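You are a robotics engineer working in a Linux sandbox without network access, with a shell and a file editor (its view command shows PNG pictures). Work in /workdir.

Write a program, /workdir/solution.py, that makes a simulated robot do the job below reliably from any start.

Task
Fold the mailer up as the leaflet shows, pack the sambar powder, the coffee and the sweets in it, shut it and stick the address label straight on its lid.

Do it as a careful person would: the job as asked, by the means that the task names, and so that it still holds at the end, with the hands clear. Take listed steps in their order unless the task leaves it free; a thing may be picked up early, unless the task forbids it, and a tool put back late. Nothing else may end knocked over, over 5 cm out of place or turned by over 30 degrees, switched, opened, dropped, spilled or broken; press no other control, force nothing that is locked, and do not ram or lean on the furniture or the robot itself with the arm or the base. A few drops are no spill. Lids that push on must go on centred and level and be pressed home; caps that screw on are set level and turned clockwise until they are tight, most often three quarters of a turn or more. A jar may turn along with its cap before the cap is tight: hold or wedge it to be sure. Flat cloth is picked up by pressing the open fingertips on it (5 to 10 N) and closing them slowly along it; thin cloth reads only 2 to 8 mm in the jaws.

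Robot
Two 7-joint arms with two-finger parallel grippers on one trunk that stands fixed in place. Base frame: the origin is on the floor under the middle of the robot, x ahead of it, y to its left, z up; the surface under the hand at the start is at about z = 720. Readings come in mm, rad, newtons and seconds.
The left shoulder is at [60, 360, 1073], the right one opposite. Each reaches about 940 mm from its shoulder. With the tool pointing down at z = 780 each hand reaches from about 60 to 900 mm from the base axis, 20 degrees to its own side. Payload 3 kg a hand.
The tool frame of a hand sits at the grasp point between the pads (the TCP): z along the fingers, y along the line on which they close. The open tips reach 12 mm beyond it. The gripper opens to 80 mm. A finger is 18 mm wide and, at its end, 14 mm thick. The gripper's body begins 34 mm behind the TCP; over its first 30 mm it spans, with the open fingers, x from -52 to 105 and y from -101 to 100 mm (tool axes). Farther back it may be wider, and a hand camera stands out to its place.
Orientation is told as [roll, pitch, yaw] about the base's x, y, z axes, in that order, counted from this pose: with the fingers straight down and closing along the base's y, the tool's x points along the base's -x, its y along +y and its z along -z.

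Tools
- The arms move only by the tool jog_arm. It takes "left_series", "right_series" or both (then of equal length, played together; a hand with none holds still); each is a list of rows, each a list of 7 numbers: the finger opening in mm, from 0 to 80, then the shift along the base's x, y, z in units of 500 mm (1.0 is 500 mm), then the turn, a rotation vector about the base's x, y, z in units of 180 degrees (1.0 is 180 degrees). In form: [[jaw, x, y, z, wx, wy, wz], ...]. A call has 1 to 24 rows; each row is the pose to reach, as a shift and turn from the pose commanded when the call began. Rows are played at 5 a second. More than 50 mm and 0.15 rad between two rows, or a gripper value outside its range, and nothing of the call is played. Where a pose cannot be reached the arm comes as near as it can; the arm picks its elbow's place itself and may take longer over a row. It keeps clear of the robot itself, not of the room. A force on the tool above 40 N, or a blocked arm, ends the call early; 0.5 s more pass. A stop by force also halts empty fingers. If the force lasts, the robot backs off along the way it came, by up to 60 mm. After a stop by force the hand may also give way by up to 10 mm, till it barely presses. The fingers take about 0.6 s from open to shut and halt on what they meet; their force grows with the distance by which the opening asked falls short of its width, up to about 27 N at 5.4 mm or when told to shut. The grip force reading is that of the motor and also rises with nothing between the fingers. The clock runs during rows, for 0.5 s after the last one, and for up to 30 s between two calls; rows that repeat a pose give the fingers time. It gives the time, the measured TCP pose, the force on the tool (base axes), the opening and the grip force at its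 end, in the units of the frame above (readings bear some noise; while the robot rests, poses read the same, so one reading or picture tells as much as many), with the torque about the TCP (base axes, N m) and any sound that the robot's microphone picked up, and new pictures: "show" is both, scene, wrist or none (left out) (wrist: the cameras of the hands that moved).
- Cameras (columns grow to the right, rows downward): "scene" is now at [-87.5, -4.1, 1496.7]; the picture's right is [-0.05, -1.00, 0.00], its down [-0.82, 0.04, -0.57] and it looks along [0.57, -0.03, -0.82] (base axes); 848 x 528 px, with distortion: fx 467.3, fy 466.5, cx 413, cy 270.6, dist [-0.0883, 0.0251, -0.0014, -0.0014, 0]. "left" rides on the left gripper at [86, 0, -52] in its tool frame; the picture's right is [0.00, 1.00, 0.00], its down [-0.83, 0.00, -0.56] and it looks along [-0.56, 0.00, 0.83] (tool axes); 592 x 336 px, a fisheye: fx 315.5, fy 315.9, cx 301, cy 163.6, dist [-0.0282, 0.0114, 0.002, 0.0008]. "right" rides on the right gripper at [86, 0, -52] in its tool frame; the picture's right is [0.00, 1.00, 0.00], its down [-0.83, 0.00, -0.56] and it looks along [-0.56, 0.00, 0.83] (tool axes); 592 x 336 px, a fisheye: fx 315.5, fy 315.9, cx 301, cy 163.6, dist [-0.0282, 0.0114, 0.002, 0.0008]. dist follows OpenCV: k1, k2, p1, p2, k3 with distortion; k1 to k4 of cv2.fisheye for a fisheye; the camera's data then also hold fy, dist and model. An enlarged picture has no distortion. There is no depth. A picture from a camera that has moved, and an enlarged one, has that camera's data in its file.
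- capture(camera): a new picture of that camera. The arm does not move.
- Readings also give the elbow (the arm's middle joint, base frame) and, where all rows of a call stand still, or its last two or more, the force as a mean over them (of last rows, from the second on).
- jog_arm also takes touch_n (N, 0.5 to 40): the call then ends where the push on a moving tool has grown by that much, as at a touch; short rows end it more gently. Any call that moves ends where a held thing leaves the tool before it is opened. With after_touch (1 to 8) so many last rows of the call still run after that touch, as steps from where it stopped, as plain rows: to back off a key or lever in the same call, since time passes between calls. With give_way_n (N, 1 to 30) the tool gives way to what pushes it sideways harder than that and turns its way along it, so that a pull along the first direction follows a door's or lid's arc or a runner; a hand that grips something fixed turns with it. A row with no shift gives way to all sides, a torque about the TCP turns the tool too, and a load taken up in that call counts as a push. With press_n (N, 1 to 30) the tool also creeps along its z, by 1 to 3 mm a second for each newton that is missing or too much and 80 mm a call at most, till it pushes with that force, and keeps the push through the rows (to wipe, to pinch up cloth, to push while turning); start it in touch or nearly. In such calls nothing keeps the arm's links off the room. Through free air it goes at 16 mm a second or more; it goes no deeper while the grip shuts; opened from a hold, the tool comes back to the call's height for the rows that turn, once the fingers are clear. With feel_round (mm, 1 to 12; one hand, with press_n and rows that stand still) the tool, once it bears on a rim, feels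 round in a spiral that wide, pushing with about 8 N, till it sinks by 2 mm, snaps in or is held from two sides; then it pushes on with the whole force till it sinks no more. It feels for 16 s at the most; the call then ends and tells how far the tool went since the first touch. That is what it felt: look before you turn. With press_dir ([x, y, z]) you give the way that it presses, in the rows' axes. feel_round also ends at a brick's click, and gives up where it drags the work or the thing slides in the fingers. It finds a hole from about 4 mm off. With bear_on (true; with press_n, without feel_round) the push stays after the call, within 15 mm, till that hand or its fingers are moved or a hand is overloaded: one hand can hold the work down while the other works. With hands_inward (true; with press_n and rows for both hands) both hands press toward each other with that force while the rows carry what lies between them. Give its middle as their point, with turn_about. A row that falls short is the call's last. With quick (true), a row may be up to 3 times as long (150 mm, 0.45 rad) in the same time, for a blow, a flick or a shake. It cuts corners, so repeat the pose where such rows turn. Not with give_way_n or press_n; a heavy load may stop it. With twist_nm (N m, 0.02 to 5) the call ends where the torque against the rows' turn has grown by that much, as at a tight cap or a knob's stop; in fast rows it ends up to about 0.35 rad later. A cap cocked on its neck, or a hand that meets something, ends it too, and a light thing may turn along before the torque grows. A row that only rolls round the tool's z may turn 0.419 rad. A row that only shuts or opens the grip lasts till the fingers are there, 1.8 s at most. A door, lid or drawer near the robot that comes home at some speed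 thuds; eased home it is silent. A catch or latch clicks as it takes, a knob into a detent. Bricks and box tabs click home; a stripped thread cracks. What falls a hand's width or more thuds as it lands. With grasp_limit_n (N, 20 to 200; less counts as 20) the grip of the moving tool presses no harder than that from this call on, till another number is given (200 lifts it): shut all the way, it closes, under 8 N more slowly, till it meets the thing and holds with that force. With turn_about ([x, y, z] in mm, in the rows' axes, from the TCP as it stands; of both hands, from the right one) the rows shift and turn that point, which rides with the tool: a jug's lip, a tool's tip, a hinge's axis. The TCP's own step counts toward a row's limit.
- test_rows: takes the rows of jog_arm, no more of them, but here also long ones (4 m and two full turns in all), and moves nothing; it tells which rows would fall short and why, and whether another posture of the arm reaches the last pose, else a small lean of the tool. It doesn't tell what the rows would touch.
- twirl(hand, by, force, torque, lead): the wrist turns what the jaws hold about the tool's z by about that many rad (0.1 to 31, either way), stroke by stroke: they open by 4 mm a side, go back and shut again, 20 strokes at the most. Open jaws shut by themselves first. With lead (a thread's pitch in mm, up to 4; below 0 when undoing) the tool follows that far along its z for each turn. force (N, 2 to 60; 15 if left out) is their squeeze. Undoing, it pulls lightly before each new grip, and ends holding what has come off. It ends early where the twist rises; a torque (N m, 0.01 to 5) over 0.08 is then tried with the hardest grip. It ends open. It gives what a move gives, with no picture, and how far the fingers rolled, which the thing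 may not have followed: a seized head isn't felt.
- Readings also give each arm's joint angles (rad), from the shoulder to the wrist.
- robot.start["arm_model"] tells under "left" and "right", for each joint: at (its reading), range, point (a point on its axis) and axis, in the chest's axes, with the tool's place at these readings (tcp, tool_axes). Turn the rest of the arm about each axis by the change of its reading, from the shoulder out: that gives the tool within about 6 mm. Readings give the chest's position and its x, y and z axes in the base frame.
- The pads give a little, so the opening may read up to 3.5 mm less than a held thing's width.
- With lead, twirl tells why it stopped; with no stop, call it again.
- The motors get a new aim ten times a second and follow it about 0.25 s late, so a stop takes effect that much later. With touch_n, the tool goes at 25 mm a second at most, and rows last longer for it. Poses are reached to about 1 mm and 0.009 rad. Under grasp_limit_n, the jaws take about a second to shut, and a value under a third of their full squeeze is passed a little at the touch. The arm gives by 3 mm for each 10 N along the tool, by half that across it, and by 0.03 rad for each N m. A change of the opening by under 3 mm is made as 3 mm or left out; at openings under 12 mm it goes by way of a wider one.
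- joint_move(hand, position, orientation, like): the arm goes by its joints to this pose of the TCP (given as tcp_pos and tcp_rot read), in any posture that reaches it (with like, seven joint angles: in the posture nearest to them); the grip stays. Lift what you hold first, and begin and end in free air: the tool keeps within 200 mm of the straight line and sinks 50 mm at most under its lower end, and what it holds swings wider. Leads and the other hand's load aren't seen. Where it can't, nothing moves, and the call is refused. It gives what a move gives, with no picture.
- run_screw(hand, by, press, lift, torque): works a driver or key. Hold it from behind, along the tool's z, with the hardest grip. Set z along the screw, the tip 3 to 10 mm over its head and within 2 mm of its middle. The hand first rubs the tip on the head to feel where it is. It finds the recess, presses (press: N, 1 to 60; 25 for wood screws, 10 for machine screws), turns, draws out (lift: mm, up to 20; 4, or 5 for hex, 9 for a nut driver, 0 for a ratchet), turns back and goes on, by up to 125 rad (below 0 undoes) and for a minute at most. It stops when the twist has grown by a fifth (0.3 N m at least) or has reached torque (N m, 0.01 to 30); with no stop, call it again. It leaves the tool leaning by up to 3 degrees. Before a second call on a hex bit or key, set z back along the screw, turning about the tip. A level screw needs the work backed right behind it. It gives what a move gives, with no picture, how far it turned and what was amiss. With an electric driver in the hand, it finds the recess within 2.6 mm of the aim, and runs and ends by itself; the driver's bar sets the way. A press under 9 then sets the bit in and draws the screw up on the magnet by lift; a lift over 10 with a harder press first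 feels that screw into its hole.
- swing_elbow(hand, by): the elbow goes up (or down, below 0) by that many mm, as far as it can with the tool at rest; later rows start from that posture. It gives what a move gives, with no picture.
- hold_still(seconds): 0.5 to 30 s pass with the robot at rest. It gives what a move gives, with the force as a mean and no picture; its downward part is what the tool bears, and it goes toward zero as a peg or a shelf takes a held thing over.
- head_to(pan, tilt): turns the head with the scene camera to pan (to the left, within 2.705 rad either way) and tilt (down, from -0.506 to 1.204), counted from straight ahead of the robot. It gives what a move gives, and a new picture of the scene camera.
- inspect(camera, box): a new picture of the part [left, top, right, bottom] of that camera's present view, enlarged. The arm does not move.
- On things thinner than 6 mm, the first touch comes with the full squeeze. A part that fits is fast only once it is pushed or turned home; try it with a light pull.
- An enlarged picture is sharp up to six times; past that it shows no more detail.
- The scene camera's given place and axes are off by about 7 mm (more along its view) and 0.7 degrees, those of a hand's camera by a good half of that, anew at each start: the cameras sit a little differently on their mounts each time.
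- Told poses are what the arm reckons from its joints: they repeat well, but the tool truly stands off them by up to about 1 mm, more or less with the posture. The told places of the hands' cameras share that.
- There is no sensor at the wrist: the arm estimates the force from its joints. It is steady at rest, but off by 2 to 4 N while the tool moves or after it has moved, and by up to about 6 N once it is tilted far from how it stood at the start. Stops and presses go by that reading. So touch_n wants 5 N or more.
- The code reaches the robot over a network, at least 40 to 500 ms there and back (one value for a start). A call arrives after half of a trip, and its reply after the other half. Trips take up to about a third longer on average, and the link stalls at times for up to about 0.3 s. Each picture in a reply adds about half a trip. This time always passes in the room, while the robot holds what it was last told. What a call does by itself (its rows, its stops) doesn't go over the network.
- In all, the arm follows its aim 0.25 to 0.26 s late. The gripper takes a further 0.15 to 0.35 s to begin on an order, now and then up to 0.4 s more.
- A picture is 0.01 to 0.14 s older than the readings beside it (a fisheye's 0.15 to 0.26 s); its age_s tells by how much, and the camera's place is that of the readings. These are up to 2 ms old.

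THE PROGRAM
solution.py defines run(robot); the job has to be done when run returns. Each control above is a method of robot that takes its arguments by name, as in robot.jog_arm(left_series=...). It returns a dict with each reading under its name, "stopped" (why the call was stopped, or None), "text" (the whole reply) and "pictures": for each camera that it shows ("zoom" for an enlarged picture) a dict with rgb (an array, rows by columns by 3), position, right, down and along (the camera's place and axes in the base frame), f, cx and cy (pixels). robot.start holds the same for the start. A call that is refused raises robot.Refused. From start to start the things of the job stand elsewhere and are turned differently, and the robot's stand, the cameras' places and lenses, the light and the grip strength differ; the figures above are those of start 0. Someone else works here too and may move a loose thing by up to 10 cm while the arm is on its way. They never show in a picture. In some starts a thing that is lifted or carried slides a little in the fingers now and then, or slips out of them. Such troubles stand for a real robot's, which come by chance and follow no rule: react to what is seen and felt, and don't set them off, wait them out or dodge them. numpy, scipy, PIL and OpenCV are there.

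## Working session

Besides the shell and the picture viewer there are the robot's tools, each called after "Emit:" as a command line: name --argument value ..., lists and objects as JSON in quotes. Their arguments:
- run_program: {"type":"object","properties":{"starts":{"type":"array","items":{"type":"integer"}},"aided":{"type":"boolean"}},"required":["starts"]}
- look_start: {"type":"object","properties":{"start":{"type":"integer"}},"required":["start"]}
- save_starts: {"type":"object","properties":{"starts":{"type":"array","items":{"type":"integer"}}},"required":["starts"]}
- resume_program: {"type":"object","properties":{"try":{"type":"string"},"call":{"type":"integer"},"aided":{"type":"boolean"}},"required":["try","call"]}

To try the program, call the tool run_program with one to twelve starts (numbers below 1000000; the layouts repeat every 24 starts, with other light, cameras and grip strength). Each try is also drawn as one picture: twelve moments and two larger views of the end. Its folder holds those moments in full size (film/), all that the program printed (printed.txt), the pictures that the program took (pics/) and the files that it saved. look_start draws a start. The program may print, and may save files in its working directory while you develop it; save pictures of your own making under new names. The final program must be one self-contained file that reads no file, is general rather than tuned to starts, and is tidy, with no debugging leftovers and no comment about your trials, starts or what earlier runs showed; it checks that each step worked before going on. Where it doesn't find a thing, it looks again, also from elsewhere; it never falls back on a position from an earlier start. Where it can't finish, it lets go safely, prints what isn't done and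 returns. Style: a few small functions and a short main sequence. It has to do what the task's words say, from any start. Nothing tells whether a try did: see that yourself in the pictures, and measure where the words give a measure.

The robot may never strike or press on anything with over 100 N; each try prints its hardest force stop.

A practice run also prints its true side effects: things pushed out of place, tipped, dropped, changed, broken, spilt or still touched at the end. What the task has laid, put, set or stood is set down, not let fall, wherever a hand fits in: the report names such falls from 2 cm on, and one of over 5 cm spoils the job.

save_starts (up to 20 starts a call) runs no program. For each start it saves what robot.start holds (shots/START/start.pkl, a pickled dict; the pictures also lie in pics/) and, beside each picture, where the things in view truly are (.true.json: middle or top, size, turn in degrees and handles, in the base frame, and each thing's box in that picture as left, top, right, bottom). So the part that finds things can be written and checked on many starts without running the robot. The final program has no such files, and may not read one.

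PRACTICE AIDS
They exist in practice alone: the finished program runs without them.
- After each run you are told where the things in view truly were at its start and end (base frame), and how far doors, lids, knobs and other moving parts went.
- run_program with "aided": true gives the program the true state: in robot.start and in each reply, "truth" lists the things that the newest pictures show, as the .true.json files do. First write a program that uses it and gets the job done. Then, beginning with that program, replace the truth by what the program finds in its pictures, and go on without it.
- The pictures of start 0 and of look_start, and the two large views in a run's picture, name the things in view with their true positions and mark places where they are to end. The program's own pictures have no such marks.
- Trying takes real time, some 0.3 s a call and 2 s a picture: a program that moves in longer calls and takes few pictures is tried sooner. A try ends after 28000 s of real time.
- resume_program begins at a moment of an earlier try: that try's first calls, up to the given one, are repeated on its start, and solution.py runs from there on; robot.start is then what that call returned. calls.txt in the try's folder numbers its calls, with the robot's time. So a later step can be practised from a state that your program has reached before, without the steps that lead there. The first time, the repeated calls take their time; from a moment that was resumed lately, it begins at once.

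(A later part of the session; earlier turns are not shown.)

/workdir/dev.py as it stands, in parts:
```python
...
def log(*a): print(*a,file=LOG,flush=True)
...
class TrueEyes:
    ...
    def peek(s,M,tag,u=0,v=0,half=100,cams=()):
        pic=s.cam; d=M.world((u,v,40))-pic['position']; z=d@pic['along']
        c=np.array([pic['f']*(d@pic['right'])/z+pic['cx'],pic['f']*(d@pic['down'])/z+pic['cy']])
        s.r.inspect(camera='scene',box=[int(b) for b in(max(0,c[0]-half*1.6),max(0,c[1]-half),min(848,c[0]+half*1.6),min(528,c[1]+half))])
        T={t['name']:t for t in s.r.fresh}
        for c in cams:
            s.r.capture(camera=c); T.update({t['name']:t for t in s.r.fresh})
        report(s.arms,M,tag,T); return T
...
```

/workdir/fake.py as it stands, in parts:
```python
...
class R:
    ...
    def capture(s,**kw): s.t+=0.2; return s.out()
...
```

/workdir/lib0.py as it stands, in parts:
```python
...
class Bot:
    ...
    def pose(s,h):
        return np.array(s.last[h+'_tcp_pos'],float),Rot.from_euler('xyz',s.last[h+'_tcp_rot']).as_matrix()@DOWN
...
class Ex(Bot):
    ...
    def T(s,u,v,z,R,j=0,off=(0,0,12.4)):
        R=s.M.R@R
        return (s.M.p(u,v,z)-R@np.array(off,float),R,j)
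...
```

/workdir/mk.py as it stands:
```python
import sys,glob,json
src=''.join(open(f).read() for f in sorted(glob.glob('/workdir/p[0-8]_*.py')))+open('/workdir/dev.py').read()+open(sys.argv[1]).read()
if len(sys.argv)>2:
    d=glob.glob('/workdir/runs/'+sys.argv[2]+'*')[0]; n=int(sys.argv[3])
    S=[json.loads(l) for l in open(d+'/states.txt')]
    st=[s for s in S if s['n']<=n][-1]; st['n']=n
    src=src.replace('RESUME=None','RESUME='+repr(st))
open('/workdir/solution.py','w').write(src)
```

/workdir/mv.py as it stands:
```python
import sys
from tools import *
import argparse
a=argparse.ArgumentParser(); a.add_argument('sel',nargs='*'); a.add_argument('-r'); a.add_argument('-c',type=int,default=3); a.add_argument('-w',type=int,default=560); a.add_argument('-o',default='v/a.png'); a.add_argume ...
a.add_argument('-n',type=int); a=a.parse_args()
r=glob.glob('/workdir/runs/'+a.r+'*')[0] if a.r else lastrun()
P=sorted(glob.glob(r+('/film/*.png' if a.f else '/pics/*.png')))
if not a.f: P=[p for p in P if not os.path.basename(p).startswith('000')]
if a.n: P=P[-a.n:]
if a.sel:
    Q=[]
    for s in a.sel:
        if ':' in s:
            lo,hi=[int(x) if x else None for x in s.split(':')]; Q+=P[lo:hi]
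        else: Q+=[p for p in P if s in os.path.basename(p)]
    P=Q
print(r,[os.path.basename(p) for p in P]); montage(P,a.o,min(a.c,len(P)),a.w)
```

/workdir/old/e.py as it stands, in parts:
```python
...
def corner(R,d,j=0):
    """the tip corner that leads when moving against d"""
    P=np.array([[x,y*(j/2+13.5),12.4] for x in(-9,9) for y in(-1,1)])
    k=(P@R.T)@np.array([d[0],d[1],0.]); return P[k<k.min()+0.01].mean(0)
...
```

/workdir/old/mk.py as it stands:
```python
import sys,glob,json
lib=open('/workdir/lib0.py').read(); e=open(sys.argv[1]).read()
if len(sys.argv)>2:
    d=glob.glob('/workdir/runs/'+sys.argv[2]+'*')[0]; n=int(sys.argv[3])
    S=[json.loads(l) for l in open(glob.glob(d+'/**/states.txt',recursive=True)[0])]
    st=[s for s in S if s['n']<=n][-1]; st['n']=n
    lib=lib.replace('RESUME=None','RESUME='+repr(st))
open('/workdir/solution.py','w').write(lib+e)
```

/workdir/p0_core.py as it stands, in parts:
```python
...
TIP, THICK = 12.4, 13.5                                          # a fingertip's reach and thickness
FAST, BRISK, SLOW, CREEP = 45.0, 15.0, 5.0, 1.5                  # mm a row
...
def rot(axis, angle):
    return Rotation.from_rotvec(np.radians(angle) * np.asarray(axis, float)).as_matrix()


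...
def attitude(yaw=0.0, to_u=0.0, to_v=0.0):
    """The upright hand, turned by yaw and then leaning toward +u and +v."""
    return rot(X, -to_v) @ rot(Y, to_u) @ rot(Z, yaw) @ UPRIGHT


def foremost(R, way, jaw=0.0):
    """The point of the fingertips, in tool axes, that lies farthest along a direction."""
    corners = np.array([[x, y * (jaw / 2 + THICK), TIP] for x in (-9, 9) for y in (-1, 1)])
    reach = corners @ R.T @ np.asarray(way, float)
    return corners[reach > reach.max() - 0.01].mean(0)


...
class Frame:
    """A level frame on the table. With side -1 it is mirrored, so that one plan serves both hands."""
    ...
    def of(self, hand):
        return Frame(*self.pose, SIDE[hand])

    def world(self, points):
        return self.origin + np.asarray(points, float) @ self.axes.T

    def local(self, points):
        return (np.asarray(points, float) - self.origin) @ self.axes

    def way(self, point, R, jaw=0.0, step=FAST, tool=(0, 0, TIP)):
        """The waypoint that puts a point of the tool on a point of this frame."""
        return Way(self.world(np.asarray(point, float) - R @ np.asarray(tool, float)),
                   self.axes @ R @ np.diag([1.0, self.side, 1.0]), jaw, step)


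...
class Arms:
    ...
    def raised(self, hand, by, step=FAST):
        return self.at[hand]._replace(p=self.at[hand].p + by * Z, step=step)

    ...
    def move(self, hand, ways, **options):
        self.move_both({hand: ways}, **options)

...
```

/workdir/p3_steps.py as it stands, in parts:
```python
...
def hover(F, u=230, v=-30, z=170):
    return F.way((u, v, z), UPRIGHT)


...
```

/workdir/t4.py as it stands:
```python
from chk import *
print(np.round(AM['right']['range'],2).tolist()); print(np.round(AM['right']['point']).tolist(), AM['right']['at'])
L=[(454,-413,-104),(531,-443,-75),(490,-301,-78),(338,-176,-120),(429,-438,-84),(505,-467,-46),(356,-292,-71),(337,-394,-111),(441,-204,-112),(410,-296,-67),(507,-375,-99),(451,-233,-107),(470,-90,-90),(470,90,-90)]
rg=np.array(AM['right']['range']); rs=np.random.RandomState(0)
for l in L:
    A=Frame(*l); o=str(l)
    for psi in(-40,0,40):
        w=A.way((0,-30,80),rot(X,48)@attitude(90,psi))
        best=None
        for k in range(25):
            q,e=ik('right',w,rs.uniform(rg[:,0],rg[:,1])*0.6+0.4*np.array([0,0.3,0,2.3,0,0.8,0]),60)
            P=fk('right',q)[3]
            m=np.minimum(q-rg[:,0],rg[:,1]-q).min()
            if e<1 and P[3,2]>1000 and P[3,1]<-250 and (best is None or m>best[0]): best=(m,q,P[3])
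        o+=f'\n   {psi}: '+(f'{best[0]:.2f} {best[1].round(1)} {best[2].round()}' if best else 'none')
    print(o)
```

View /workdir/v/a.png

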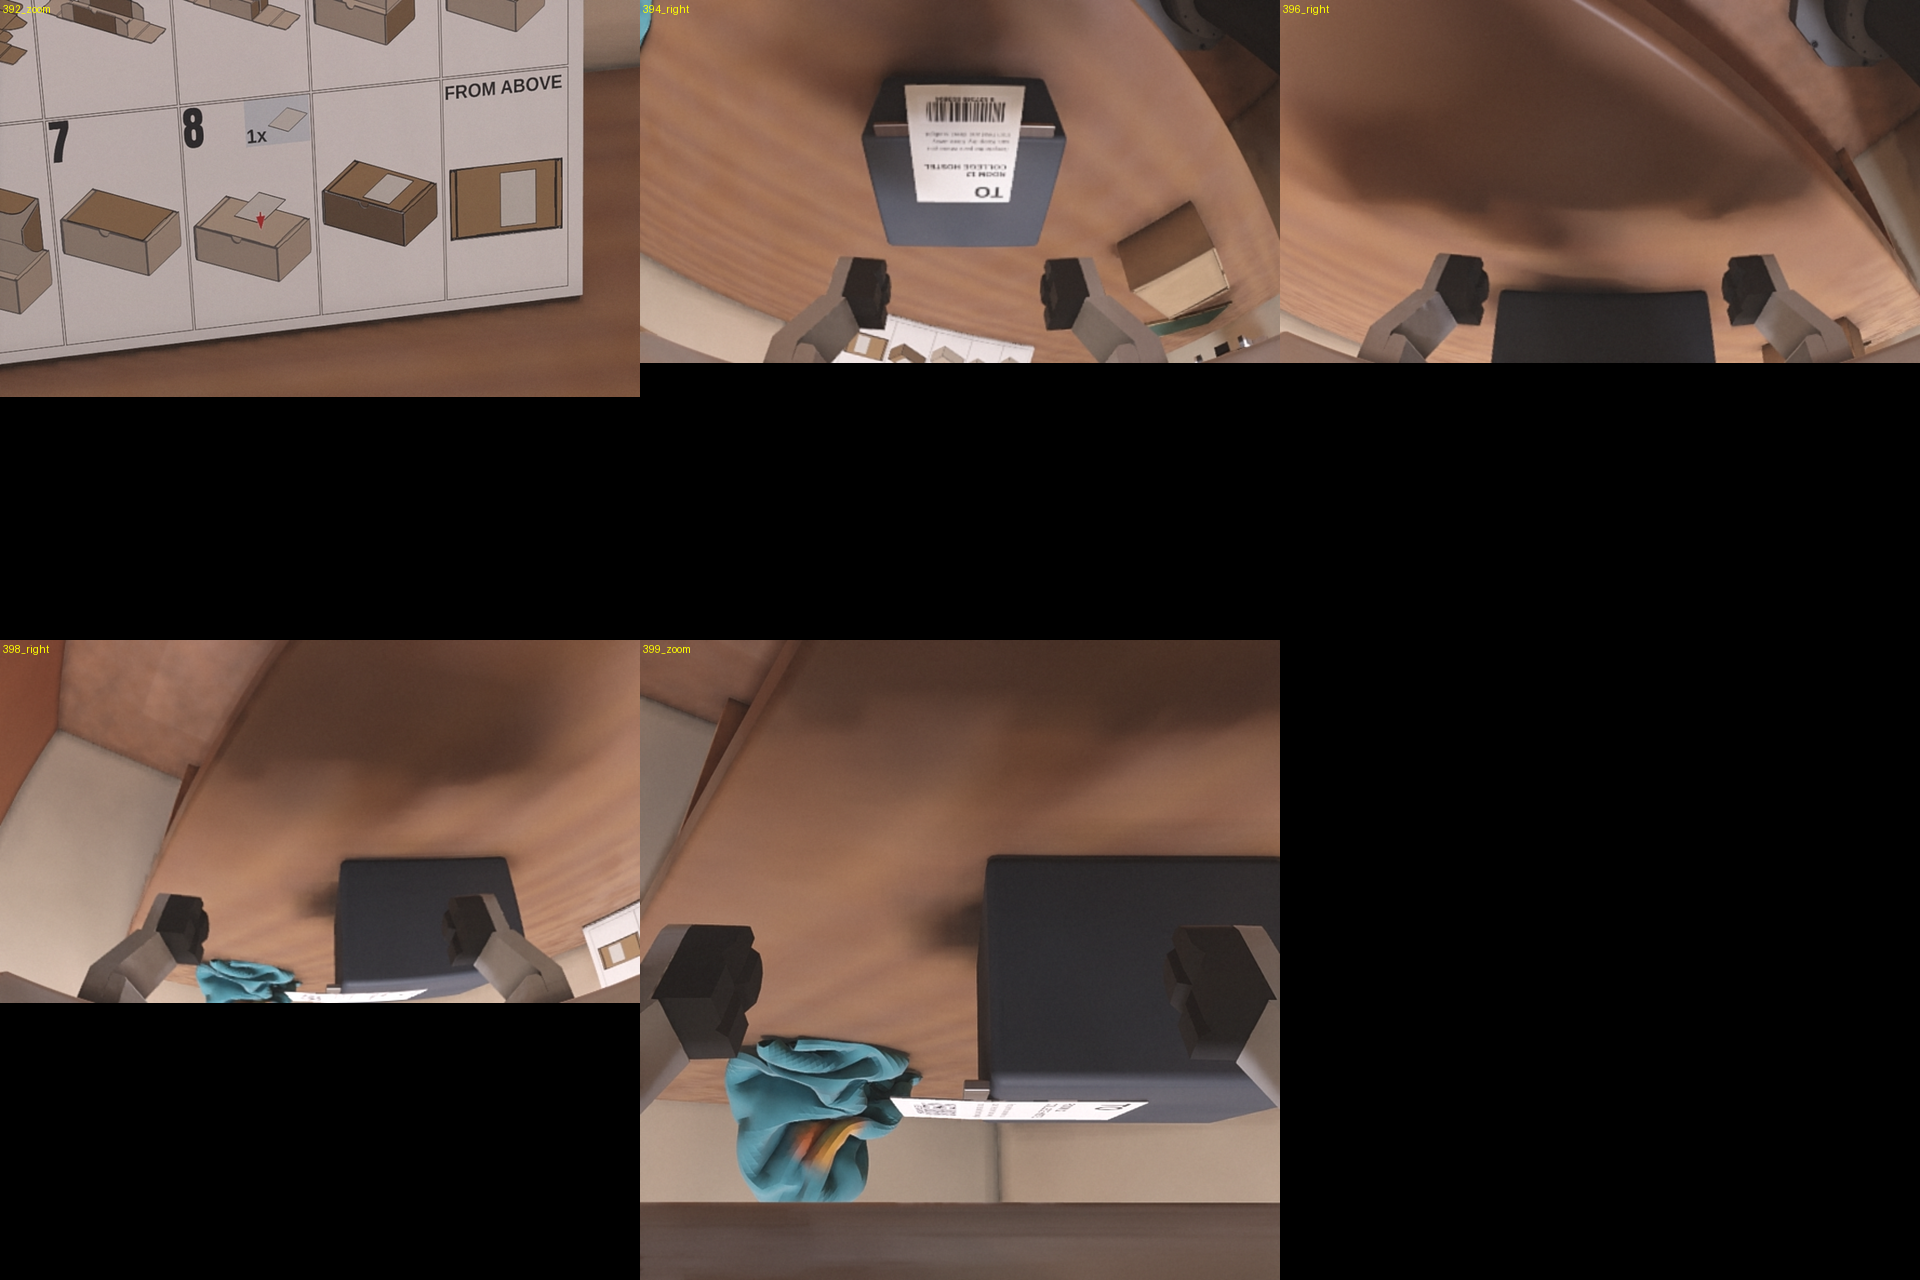

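```bash
cd /workdir && sed -i 's/for psi in(-40,0,40):/for psi in(-70,70):/; s/w=A.way((0,-30,80),rot(X,48)@attitude(90,psi))/w=A.way((0,-27,86),rot(X,55)@attitude(-90*np.sign(psi),psi))/; s/o+=f.\\n   {psi}: .+/o+=f"  {psi}: "+/' t4.py && timeout 550 python3 t4.py 2>&1 | tail -14
```

```text
(454, -413, -104)  -70: 0.62 [-0.1  0.6  0.5  2.4 -1.3  1.7  0.9] [ 308. -353. 1285.]  70: 0.48 [ 0.   0.6 -0.6  2.6  1.6  1.7 -0.9] [ 299. -408. 1291.]
(531, -443, -75)  -70: 0.50 [ 0.3  0.5 -0.1  2.5 -1.9  1.3  0.9] [ 276. -296. 1309.]  70: 0.98 [-0.5  0.7 -0.1  2.   1.   1.6 -0.7] [ 293. -505. 1250.]
(490, -301, -78)  -70: 0.58 [-0.1  0.7  0.7  2.5 -1.6  1.8  0.9] [ 314. -327. 1276.]  70: 0.68 [ 0.4  0.8 -0.8  2.4  1.5  1.9 -0.9] [ 327. -299. 1251.]
(338, -176, -120)  -70: 0.70 [ 0.1  1.   0.8  2.  -0.8  2.1  1.3] [ 351. -269. 1190.]  70: 0.03 [ 2.1 -0.9 -2.5  3.   2.2  1.2 -1.8] [ 247. -582. 1223.]
(429, -438, -84)  -70: 0.33 [ 0.3  0.5  0.   2.7 -1.6  1.4  1. ] [ 260. -288. 1321.]  70: 0.72 [ 0.2  0.9 -0.9  2.3  1.3  2.  -1. ] [ 345. -379. 1231.]
(505, -467, -46)  -70: 0.27 [ 0.6  0.5 -0.6  2.8 -2.6  1.3  1.3] [ 267. -264. 1306.]  70: 0.82 [-0.6  0.9  0.1  1.6  0.5  1.9 -0.7] [ 307. -530. 1202.]
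(356, -292, -71)  -70: 0.31 [-0.4  1.1  1.   2.7 -1.7  2.3  1.1] [ 362. -397. 1191.]  70: 0.44 [ 0.6  0.8 -0.9  2.6  1.4  2.  -1.2] [ 319. -263. 1247.]
(337, -394, -111)  -70: 0.46 [-0.3  0.7  0.8  2.6 -1.2  1.8  1.2] [ 318. -388. 1271.]  70: 0.20 [-0.2  0.5 -0.6  2.8  1.5  1.6 -1.2] [ 264. -455. 1310.]
(441, -204, -112)  -70: 0.83 [ 0.2  0.9  0.6  1.9 -0.9  2.   1. ] [ 332. -251. 1218.]  70: 0.27 [-1.2  0.8  0.9  2.8  2.1  0.9 -1.4] [ 228. -579. 1248.]
(410, -296, -67)  -70: 0.33 [ 0.1  0.6  0.6  2.7 -1.6  1.7  1. ] [ 285. -295. 1301.]  70: 0.60 [ 0.4  0.7 -0.7  2.4  1.3  1.9 -1. ] [ 318. -314. 1267.]
(507, -375, -99)  -70: 0.75 [-0.4  0.9  0.9  2.3 -1.6  2.   0.8] [ 342. -419. 1227.]  70: 0.58 [-0.2  0.6 -0.3  2.5  1.6  1.5 -0.8] [ 288. -428. 1297.]
(451, -233, -107)  -70: 0.91 [ 0.2  0.8  0.6  2.  -1.   1.9  0.9] [ 322. -257. 1238.]  70: 0.32 [ 1.8 -0.9 -2.2  2.7  1.8  0.7 -1.3] [ 191. -615. 1230.]
(470, -90, -90)  -70: none  70: 0.54 [ 2.2 -1.1 -2.1  2.5  1.8  0.5 -1.3] [ 287. -571. 1175.]
(470, 90, -90)  -70: none  70: 0.53 [-0.3  0.9  0.9  2.2  2.3  0.7 -1.3] [ 353. -372. 1216.]
```

```bash
cd /workdir && cat > p5_label.py <<'E'


# ---------------------------------------------------------------- the label

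def label_grip(F, point, slope, jaw, step=SLOW):
    """The right hand from the side, its jaws sloping up toward the front; the point is the lower pad's top corner."""
    return F.way(point, rot(X, 90 - slope) @ attitude(-90, 70), jaw, step, (9, -jaw / 2, TIP))


def peel_label(arms, eyes, A):
    """Lifts the label's free end with one finger, shuts the other on it and peels it off the feeder."""
    arms.move('right', [label_grip(A, (60, -31, 200), 55, 60, FAST), label_grip(A, (50, -31, 65), 55, 60, 25), label_grip(A, (11, -31, 65), 55, 60, 8)])
    eyes.peek(A, 'under', half=45, cams=['right', 'left'])
    arms.move('right', [label_grip(A, (11, -29, 90), 55, 60, 3)])
    eyes.peek(A, 'lifted', half=45, cams=['right', 'left'])
    arms.move('right', [label_grip(A, (11, -29, 90), 55, jaw) for jaw in (50, 40, 30, 20, 10, 0, 0, 0)])
    eyes.peek(A, 'shut', half=45, cams=['right', 'left'])
    for point in ((11, -26, 110), (11, -15, 130), (11, -5, 160), (11, -5, 190)):
        arms.move('right', [label_grip(A, point, 55, 0, 3)])
        eyes.peek(A, 'peel', half=60, cams=['right', 'left'])
E
cat > m2.py <<'E'
def main(arms,eyes,M):
    r=arms.robot
    r.capture(camera='right'); t=r.truth['address label']
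    A=Frame(*t['centre'][:2],t['yaw'])
    arms.move('right', [label_grip(A, (60, -31, 200), 55, 60, FAST)])
    arms.move('left',[M.way((-200,0,200),attitude(90,-50),80),A.way((-170,-20,150),attitude(90,-50),80),A.way((-125,-20,80),attitude(90,-65),80)])
    peel_label(arms,eyes,A); log(r.truth['address label'],r.truth['label feeder'])
E
python3 mk.py m2.py 063 329 && python3 fake.py 2>&1 | tail -2; python3 -c "
from chk import *
print((rot(X,35)@attitude(-90,70)).round(2))"
```

```text
  File "<string>", line 620, in main
KeyError: 'label feeder'
[[-0.34 -0.   -0.94]
 [-0.54  0.82  0.2 ]
 [ 0.77  0.57 -0.28]]
```

Emit:
resume_program --try "063_start5" --call 329 --aided true

```text
start 5: the program ran to its end; ended at 621 s after 36 calls; force stops 0; side effects: parcel label is still touched; picture: runs/065_start5/film.png
truly, at the start (base frame, mm): mailer middle [489.0, -22.0, 721.0], turned -83.0 degrees; sambar powder middle [494.0, 397.0, 738.0], turned -135.0 degrees; mailer inside top [493.0, -22.0, 723.0], turned -83.0 degrees; coffee middle [558.0, 342.0, 738.0], turned -131.0 degrees; sweets middle [623.0, 287.0, 738.0], turned -127.0 degrees; address label middle [505.0, -467.0, 795.0], turned -46.0 degrees; mailer left inner wall middle [464.0, 179.0, 721.0], turned to 0.0 degrees (shut 90.0, open 0.0); mailer left wall top middle [468.0, 142.0, 721.0], turned to 0.0 degrees (shut 90.0, open 0.0); parcel goods board middle [558.0, 342.0, 724.0], turned -131.0 degrees; mailer left outer wall middle [473.0, 105.0, 721.0], turned to -0.0 degrees (shut 90.0, open 0.0); mailer left front ear middle [389.0, 80.0, 721.0], turned to -0.0 degrees (shut 90.0, open 0.0); mailer left back ear middle [561.0, 102.0, 721.0], turned to 0.0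 degrees (shut 90.0, open 0.0); mailer right lid wing middle [677.0, -107.0, 721.0], turned to 0.0 degrees (shut 90.0, open 0.0); mailer right back ear middle [590.0, -124.0, 721.0], turned to 0.0 degrees (shut 90.0, open 0.0); mailer right inner wall middle [515.0, -224.0, 721.0], turned to 0.0 degrees (shut 90.0, open 0.0); mailer right wall top middle [510.0, -187.0, 721.0], turned to 0.0 degrees (shut 90.0, open 0.0)
truly, at the end (base frame, mm): address label middle [514.0, -459.0, 880.0], turned -42.0 degrees; label feeder middle [534.0, -439.0, 757.0], turned -46.0 degrees; mailer right wall top middle [466.0, -179.0, 791.0], turned to 88.8 degrees (shut 90.0, open 0.0); mailer right outer wall middle [466.0, -182.0, 756.0], turned to 89.6 degrees (shut 90.0, open 0.0); mailer right inner wall middle [466.0, -175.0, 757.0], turned to 90.6 degrees (shut 90.0, open 0.0); mailer front wall middle [412.0, -88.0, 756.0], turned to 89.4 degrees (shut 90.0, open 0.0); mailer lid middle [467.0, -89.0, 789.0], turned to 91.0 degrees (shut 90.0, open 0.0); mailer back wall middle [520.0, -89.0, 756.0], turned to 90.9 degrees (shut 90.0, open 0.0); mailer left inner wall middle [467.0, -2.0, 757.0], turned to 90.0 degrees (shut 90.0, open 0.0); mailer left wall top middle [467.0, 2.0, 791.0], turned to 89.4 degrees (shut 90.0, open 0.0); mailer left outer wall middle [467.0, 5.0, 756.0], turned to 89.6 degrees (shut 90.0, open 0.0); small teal t-shirt middle [650.0, -832.0, 755.0], its own corners (two of the hem, then the upper outer ends) [[576.0, -839.0, 722.0], [640.0, -825.0, 721.0], [717.0, -911.0, 721.0], [581.0, -756.0, 721.0]], the middle of its top edge [743.0, -837.0, 722.0], 21% lying open
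truly, parts that move: mailer left inner wall turns from 90 (shut) to 0 (open) degrees: 0 at the start, 0 to 90 on the way, 90 at the end; mailer left wall top turns from 90 (shut) to 0 (open) degrees: 0 at the start, 0 to 89.4 on the way, 89.4 at the end; mailer left outer wall turns from 90 (shut) to 0 (open) degrees: -0 at the start, -0 to 89.6 on the way, 89.6 at the end; mailer left front ear turns from 90 (shut) to 0 (open) degrees: -0 at the start, -0 to 89.5 on the way, 89.5 at the end; mailer left back ear turns from 90 (shut) to 0 (open) degrees: 0 at the start, 0 to 0 on the way, 0 at the end; mailer right lid wing turns from 90 (shut) to 0 (open) degrees: 0 at the start, 0 to 93.3 on the way, 93.3 at the end; mailer right back ear turns from 90 (shut) to 0 (open) degrees: 0 at the start, 0 to 0 on the way, 0 at the end; mailer right inner wall turns from 90 (shut) to 0 (open) degrees: 0 at the start, 0 to 90.6 on the way, 90.6 at the end
```

```bash
cd /workdir && ./lg | cut -c1-110; python3 mv.py -n 21 -w 330 -c 6
```

```text
== 065_start5
[333]  t=583 |l F(1 5 -0) g80.1 |r F(0 -2 1) g0.0 | LFE=90 LIW=90 LLW=94 LOW=90 LWT=89 RFE=90 RIW=91 RLW=93 RO
[341] under t=601 |l F(3 1 -1) g80.1 q5=0.3 q6=-0.3 |r F(2 0 -0) g60.0 | BW=91 FW=89 LIW=90 LLW=94 LOW=90 LWT=
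[345] lifted t=605 |l F(3 1 -1) g80.1 q5=0.3 q6=-0.3 |r F(-1 -0 -1) g60.0 | BW=91 FW=89 LIW=90 LOW=90 LWT=89 R
[349] shut t=608 |l F(3 1 -1) g80.1 q5=0.3 q6=-0.3 |r F(-1 4 3) g0.3 | BW=91 FW=89 LIW=90 LOW=90 LWT=89 RIW=91
[353] peel t=610 |l F(3 2 -1) g80.1 q5=0.3 q6=-0.3 |r F(0 -0 -2) g0.3 | BW=91 FW=89 LIW=90 LOW=90 LWT=89 RIW=9
[357] peel t=614 |l F(3 2 -1) g80.1 q5=0.3 q6=-0.3 |r F(1 0 -1) g0.3 | BW=91 FW=89 LIW=90 LOW=90 LWT=89 RIW=91
[361] peel t=617 |l F(3 1 -1) g80.1 q5=0.3 q6=-0.3 |r F(1 0 -0) g0.3 | BW=91 FW=89 LIW=90 LOW=90 LWT=89 RIW=91
[365] peel t=621 |l F(3 1 -0) g80.1 q5=0.3 q6=-0.3 |r F(2 0 -2) g0.3 | BW=91 FW=89 LIW=90 LOW=90 LWT=89 RIW=91
{'name': 'address label', 'centre': [514.0, -459.0, 880.0], 'size': [60.0, 85.0, 0.0], 'yaw': -42.0, 'tilt': 5
/workdir/runs/065_start5 ['400_zoom.png', '401_right.png', '402_left.png', '404_zoom.png', '405_right.png', '406_left.png', '408_zoom.png', '409_right.png', '410_left.png', '412_zoom.png', '413_right.png', '414_left.png', '416_zoom.png', '417_right.png', '419_left.png', '421_zoom.png', '422_right.png', '423_left.png', '425_zoom.png', '426_right.png', '427_left.png']
```

View /workdir/v/a.png

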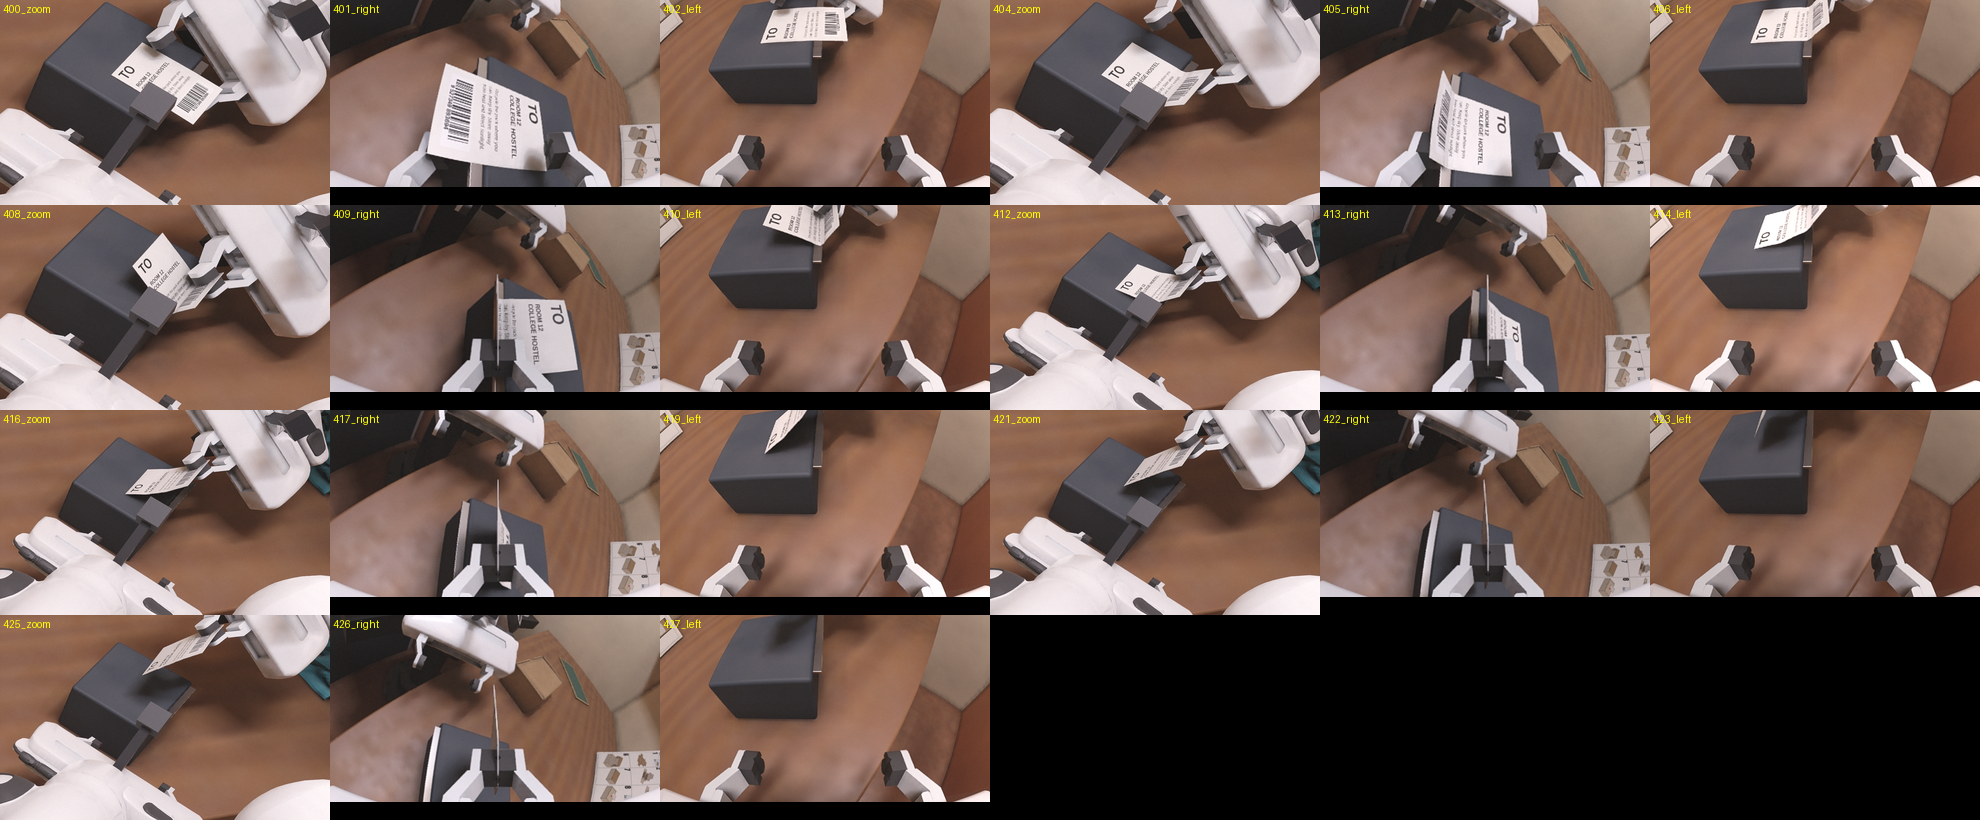

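```bash
cd /workdir && python3 mv.py 405_ 409_ 410_ 404_ 408_ 425_ -w 600 -c 3; python3 - <<'E'
import json,glob
from chk import *
A=Frame(505,-467,-46)
for l in open(glob.glob('runs/065*')[0]+'/truth.txt'):
    r=json.loads(l)
    for t in r['truth']:
        if t['name']=='address label' and r['n']%4==0: print(r['n'],A.local(t['centre']).round(),t['yaw'],t['tilt'],t.get('foot_top_z'),[k for k in t if k not in('name','centre','size','yaw','tilt','foot_top_z')])
E
```

```text
/workdir/runs/065_start5 ['405_right.png', '409_right.png', '410_left.png', '404_zoom.png', '408_zoom.png', '425_zoom.png']
332 [ 0.  0. 75.] -46.0 0 [794.0, 796.0] []
340 [ 0.  0. 75.] -46.0 0 [794.0, 796.0] []
344 [-0.  4. 86.] -46.0 0 [795.0, 817.0] []
348 [-1. -1. 90.] -45.0 31 [795.0, 824.0] []
352 [-0.  4. 96.] -45.0 27 [795.0, 837.0] []
356 [ -0.  10. 106.] -45.0 47 [795.0, 857.0] []
360 [  1.  13. 130.] -42.0 59 [813.0, 887.0] []
364 [  0.  12. 160.] -42.0 59 [843.0, 917.0] []
```

View /workdir/v/a.png

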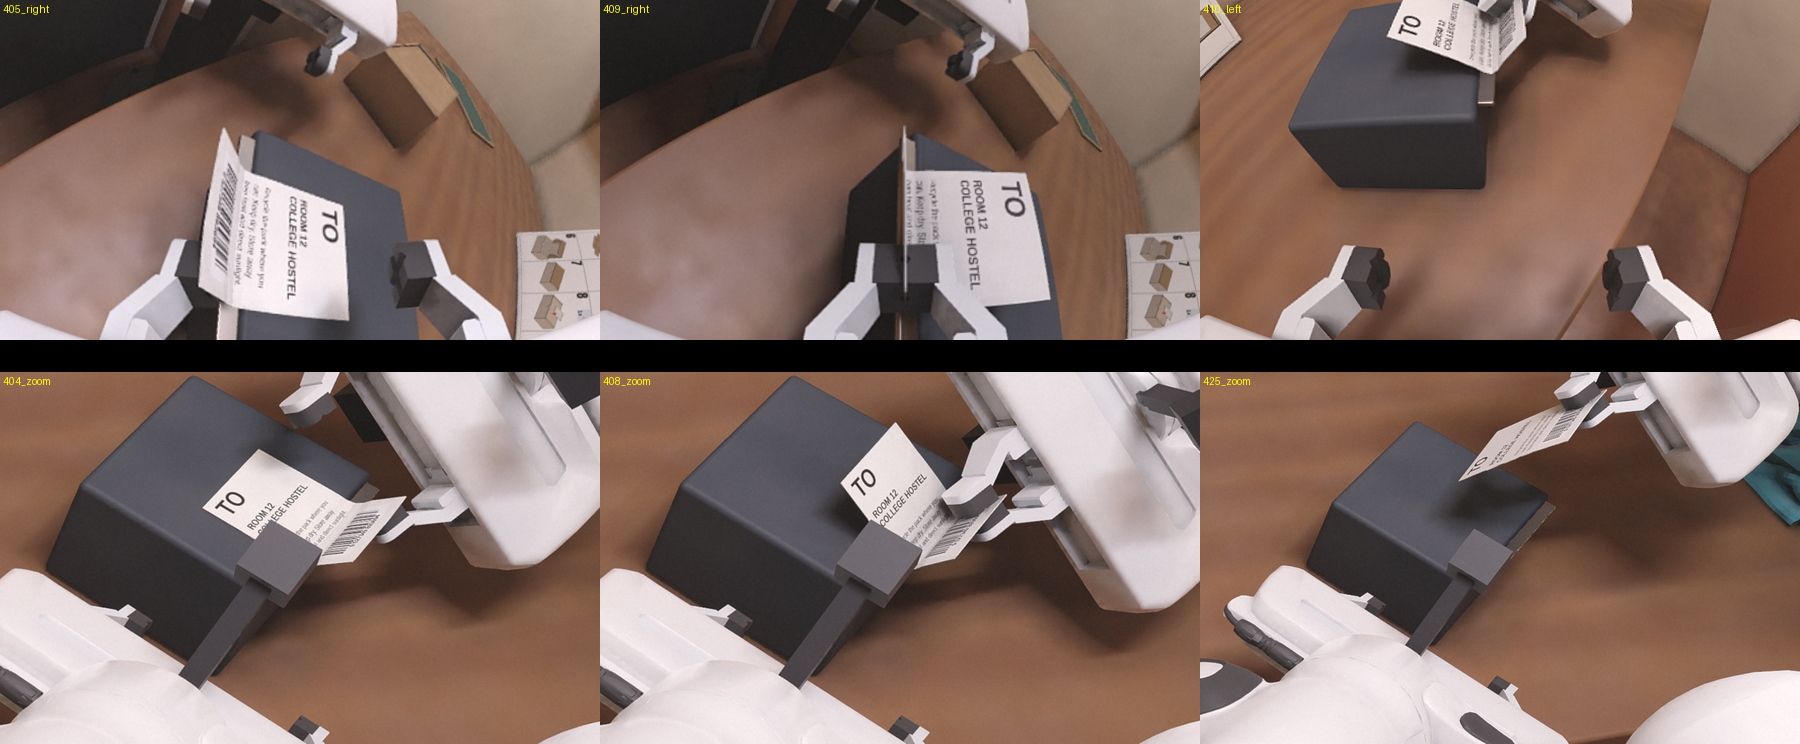

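```bash
cd /workdir && cat > p5_label.py <<'E'


# ---------------------------------------------------------------- the label

def label_grip(F, u, v, z, jaw=0, step=SLOW):
    """The right hand from the side, its jaws sloping up toward the front; the point is the lower pad's top corner."""
    return F.way((u, v, z), rot(X, 42) @ attitude(-90, 70), jaw, step, (9, -jaw / 2, TIP))


def peel_label(arms, eyes, A):
    """Lifts the label's free end with one finger, shuts the other on it and peels it off the feeder."""
    arms.move('right', [label_grip(A, 60, -32, 200, 60, FAST), label_grip(A, 52, -32, 66, 60, 25), label_grip(A, 11, -32, 66, 60, 8),
                        label_grip(A, 11, -31, 82, 60, 3), label_grip(A, 11, -25, 96, 60, 3)])
    eyes.peek(A, 'lifted', half=45, cams=['right'])
    arms.move('right', [label_grip(A, 11, -25, 96, jaw) for jaw in (52, 44, 36, 28, 20, 13, 6, 0, 0, 0)])
    eyes.peek(A, 'shut', half=45, cams=['right'])
    arms.move('right', [label_grip(A, 11, -21, 114, step=3), label_grip(A, 11, -8, 136, step=3), label_grip(A, 11, 0, 190, step=8)])
    eyes.peek(A, 'peeled', half=60)


def dab(A, u, v):
    """Waypoints that press the label down with the left fingertips."""
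    R = attitude(-90, -20)
    return [A.way((u, v, z), R, 0, step, foremost(R, -Z)) for z, step in ((76, BRISK), (67, CREEP), (67, CREEP), (67, CREEP), (76, SLOW))]


def stick_label(arms, eyes, A):
    arms.move('right', [label_grip(A, 11, -6, 190, step=25), label_grip(A, 11, -6, 140, step=10)])
    eyes.peek(A, 'over', half=50, cams=['left'])
    arms.move('right', [label_grip(A, 11, v, z, step=3) for v, z in ((-6, 132), (-19, 116), (-25, 104), (-26, 98))])
    eyes.peek(A, 'laid', half=50, cams=['left', 'right'])
    arms.move('left', [A.way((-60, 28, 130), attitude(-90, -20))] + dab(A, -10, 28)[:-1])
    eyes.peek(A, 'held', half=50, cams=['left', 'right'])
    arms.move('right', [label_grip(A, 11, -26, 98, jaw) for jaw in (13, 20, 28, 36, 44, 50)] + [label_grip(A, 11, -65, 98, 50, 3)])
    eyes.peek(A, 'free', half=50, cams=['left', 'right'])
    arms.move('right', [label_grip(A, 160, -65, 160, 50, 25)])
    arms.move('left', dab(A, -10, 28)[-1:] + [way for v in (28, 12, -4, -20, -30) for way in dab(A, 0, v)])
    arms.move('left', [arms.raised('left', 60, 20), hover(A.of('left'))])
E
cat > m2.py <<'E'
def main(arms,eyes,M):
    r=arms.robot
    r.capture(camera='right'); t=r.truth['address label']
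    A=Frame(*t['centre'][:2],t['yaw'])
    arms.move('left',[M.way((-150,0,150),attitude(-90,-15),80)])
    peel_label(arms,eyes,A)
    stick_label(arms,eyes,Frame(*M.world((20,2,0))[:2],M.pose[2])); eyes.peek(M,'end',half=40,cams=['left'])
E
cat > lab.py <<'E'
import json,glob,sys
from chk import *
for l in open(glob.glob('runs/'+sys.argv[1]+'*')[0]+'/truth.txt'):
    r=json.loads(l); T={t['name']:t for t in r['truth']}
    t=T.get('address label')
    if t and (t['centre'],t['yaw'],t['tilt'])!=globals().get('last'): last=(t['centre'],t['yaw'],t['tilt']); print(r['n'],*last,t.get('foot_top_z'),T.get('mailer',{}).get('centre'),T.get('mailer',{}).get('yaw'),T.get('mailer lid',{}).get('now'))
E
python3 mk.py m2.py 063 329 && python3 fake.py 2>&1 | tail -2
```

```text
[362] end t=63 |l F(0 0 0) g2.7 |r F(0 0 0) g50.0 |  M(489 -22 721 -83)
```

Emit:
resume_program --try "063_start5" --call 329 --aided true

```text
start 5: the program ran to its end; ended at 647 s after 37 calls; force stops 0; side effects: none; picture: runs/066_start5/film.png
truly, at the start (base frame, mm): mailer middle [489.0, -22.0, 721.0], turned -83.0 degrees; sambar powder middle [494.0, 397.0, 738.0], turned -135.0 degrees; mailer inside top [493.0, -22.0, 723.0], turned -83.0 degrees; coffee middle [558.0, 342.0, 738.0], turned -131.0 degrees; sweets middle [623.0, 287.0, 738.0], turned -127.0 degrees; address label middle [505.0, -467.0, 795.0], turned -46.0 degrees; mailer left inner wall middle [464.0, 179.0, 721.0], turned to 0.0 degrees (shut 90.0, open 0.0); mailer left wall top middle [468.0, 142.0, 721.0], turned to 0.0 degrees (shut 90.0, open 0.0); parcel goods board middle [558.0, 342.0, 724.0], turned -131.0 degrees; mailer left outer wall middle [473.0, 105.0, 721.0], turned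 to -0.0 degrees (shut 90.0, open 0.0); mailer left front ear middle [389.0, 80.0, 721.0], turned to -0.0 degrees (shut 90.0, open 0.0); mailer left back ear middle [561.0, 102.0, 721.0], turned to 0.0 degrees (shut 90.0, open 0.0); mailer right lid wing middle [677.0, -107.0, 721.0], turned to 0.0 degrees (shut 90.0, open 0.0); mailer right back ear middle [590.0, -124.0, 721.0], turned to 0.0 degrees (shut 90.0, open 0.0); mailer right inner wall middle [515.0, -224.0, 721.0], turned to 0.0 degrees (shut 90.0, open 0.0); mailer right wall top middle [510.0, -187.0, 721.0], turned to 0.0 degrees (shut 90.0, open 0.0)
truly, at the end (base frame, mm): mailer middle [471.0, -90.0, 721.0], turned -87.0 degrees; address label middle [471.0, -102.0, 790.0], turned -96.0 degrees; mailer right wall top middle [475.0, -180.0, 791.0], turned to 88.8 degrees (shut 90.0, open 0.0); mailer left wall top middle [467.0, 1.0, 791.0], turned to 89.4 degrees (shut 90.0, open 0.0); mailer right front ear middle [445.0, -181.0, 755.0], turned to 89.5 degrees (shut 90.0, open 0.0); mailer right outer wall middle [475.0, -183.0, 756.0], turned to 89.6 degrees (shut 90.0, open 0.0); mailer right lid wing middle [476.0, -170.0, 763.0], turned to 93.3 degrees (shut 90.0, open 0.0); mailer right inner wall middle [475.0, -176.0, 757.0], turned to 90.6 degrees (shut 90.0, open 0.0); mailer left outer wall middle [467.0, 4.0, 756.0], turned to 89.6 degrees (shut 90.0, open 0.0); mailer left front ear middle [437.0, -1.0, 755.0], turned to 89.5 degrees (shut 90.0, open 0.0); mailer left lid wing middle [469.0, -9.0, 763.0], turned to 93.5 degrees (shut 90.0, open 0.0); mailer left inner wall middle [467.0, -3.0, 757.0], turned to 90.0 degrees (shut 90.0, open 0.0); mailer lid middle [471.0, -90.0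, 788.0], turned to 91.5 degrees (shut 90.0, open 0.0); label feeder middle [534.0, -439.0, 757.0], turned -47.0 degrees; mailer front wall middle [417.0, -92.0, 756.0], turned to 89.4 degrees (shut 90.0, open 0.0); mailer tuck flap middle [420.0, -92.0, 755.0], turned to 88.1 degrees (shut 90.0, open 0.0)
truly, parts that move: mailer left inner wall turns from 90 (shut) to 0 (open) degrees: 0 at the start, 0 to 90 on the way, 90 at the end; mailer left wall top turns from 90 (shut) to 0 (open) degrees: 0 at the start, 0 to 89.4 on the way, 89.4 at the end; mailer left outer wall turns from 90 (shut) to 0 (open) degrees: -0 at the start, -0 to 89.6 on the way, 89.6 at the end; mailer left front ear turns from 90 (shut) to 0 (open) degrees: -0 at the start, -0 to 89.5 on the way, 89.5 at the end; mailer left back ear turns from 90 (shut) to 0 (open) degrees: 0 at the start, 0 to 89.5 on the way, 89.5 at the end; mailer right lid wing turns from 90 (shut) to 0 (open) degrees: 0 at the start, 0 to 93.3 on the way, 93.3 at the end; mailer right back ear turns from 90 (shut) to 0 (open) degrees: 0 at the start, 0 to 0 on the way, 0 at the end; mailer right inner wall turns from 90 (shut) to 0 (open) degrees: 0 at the start, 0 to 90.6 on the way, 90.6 at the end
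```

```bash
cd /workdir && ./lg | cut -c1-130; python3 lab.py 066; python3 mv.py -n 18 -w 330 -c 6
```

```text
== 066_start5
[333]  t=583 |l F(1 5 -0) g80.1 |r F(0 -2 1) g0.0 | LFE=90 LIW=90 LLW=94 LOW=90 LWT=89 RFE=90 RIW=91 RLW=93 ROW=90 RWT=89 lid=91 t
[339] lifted t=598 |l F(1 -0 -2) g80.1 |r F(2 -1 -1) g60.0 | BW=91 FW=89 LIW=90 LLW=94 LOW=90 LWT=89 RIW=91 RLW=93 ROW=90 RWT=89 l
[342] shut t=601 |l F(1 -0 -2) g80.1 |r F(1 0 -3) g0.2 | BW=91 FW=89 LIW=90 LLW=94 LOW=90 LWT=89 RIW=91 ROW=90 RWT=89 lid=91
[344] peeled t=607 |l F(1 0 -3) g80.1 |r F(0 -1 -3) g0.2 | BW=91 FW=89 LIW=90 LLW=94 LOW=90 LWT=89 RIW=91 ROW=90 RWT=89 lid=91
[347] over t=612 |l F(-0 1 -2) g80.1 |r F(2 1 -1) g0.2 q5=0.6 q6=-0.1 | BW=91 FW=89 LFE=90 LIW=90 LLW=94 LOW=90 LWT=89 RFE=90 RIW=
[351] laid t=616 |l F(-0 1 -2) g80.1 |r F(1 -4 24) g0.2 q5=0.6 q6=-0.1 | BW=90 FW=90 LFE=90 LIW=90 LLW=94 LOW=90 LWT=89 RIW=91 RLW
[355] held t=621 |l F(1 -0 6) g0.0 |r F(1 -5 23) g0.2 q5=0.6 q6=-0.1 | BW=90 FW=90 LBE=90 LFE=90 LIW=90 LLW=94 LOW=90 LWT=89 RIW=9
[359] free t=627 |l F(-1 3 6) g0.0 |r F(0 1 -1) g50.0 q5=0.5 q6=-0.1 | BW=91 FW=90 LBE=90 LFE=90 LIW=90 LLW=94 LOW=90 LWT=89 RIW=9
[366] end t=647 |l F(2 1 -1) g0.0 |r F(1 -1 -0) g50.0 | FW=89 LBE=90 LFE=90 LIW=90 LLW=94 LOW=90 LWT=89 RFE=90 RIW=91 RLW=93 ROW=9
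330 [505.0, -467.0, 795.0] -46.0 0 [794.0, 796.0] None None 91.0
338 [510.0, -458.0, 811.0] -46.0 0 [795.0, 827.0] None None 91.0
341 [509.0, -453.0, 807.0] -53.0 3 [795.0, 819.0] None None 91.0
342 [509.0, -453.0, 807.0] -53.0 2 [795.0, 819.0] None None 91.0
344 [518.0, -444.0, 877.0] -46.0 53 [841.0, 913.0] None None 91.0
346 [487.0, -100.0, 827.0] -91.0 52 [792.0, 862.0] [466.0, -89.0, 721.0] -90.0 91.0
349 [476.0, -101.0, 809.0] -98.0 20 [792.0, 827.0] [466.0, -89.0, 721.0] -90.0 91.5
353 [476.0, -101.0, 809.0] -98.0 25 [791.0, 827.0] [466.0, -89.0, 721.0] -90.0 91.5
357 [472.0, -102.0, 793.0] -95.0 7 [790.0, 797.0] [472.0, -90.0, 721.0] -87.0 91.5
365 [471.0, -102.0, 790.0] -96.0 3 [788.0, 792.0] [471.0, -90.0, 721.0] -87.0 91.5
/workdir/runs/066_start5 ['399_zoom.png', '400_right.png', '402_zoom.png', '403_right.png', '405_zoom.png', '407_zoom.png', '408_left.png', '411_zoom.png', '412_left.png', '413_right.png', '415_zoom.png', '416_left.png', '417_right.png', '419_zoom.png', '420_left.png', '421_right.png', '427_zoom.png', '428_left.png']
```

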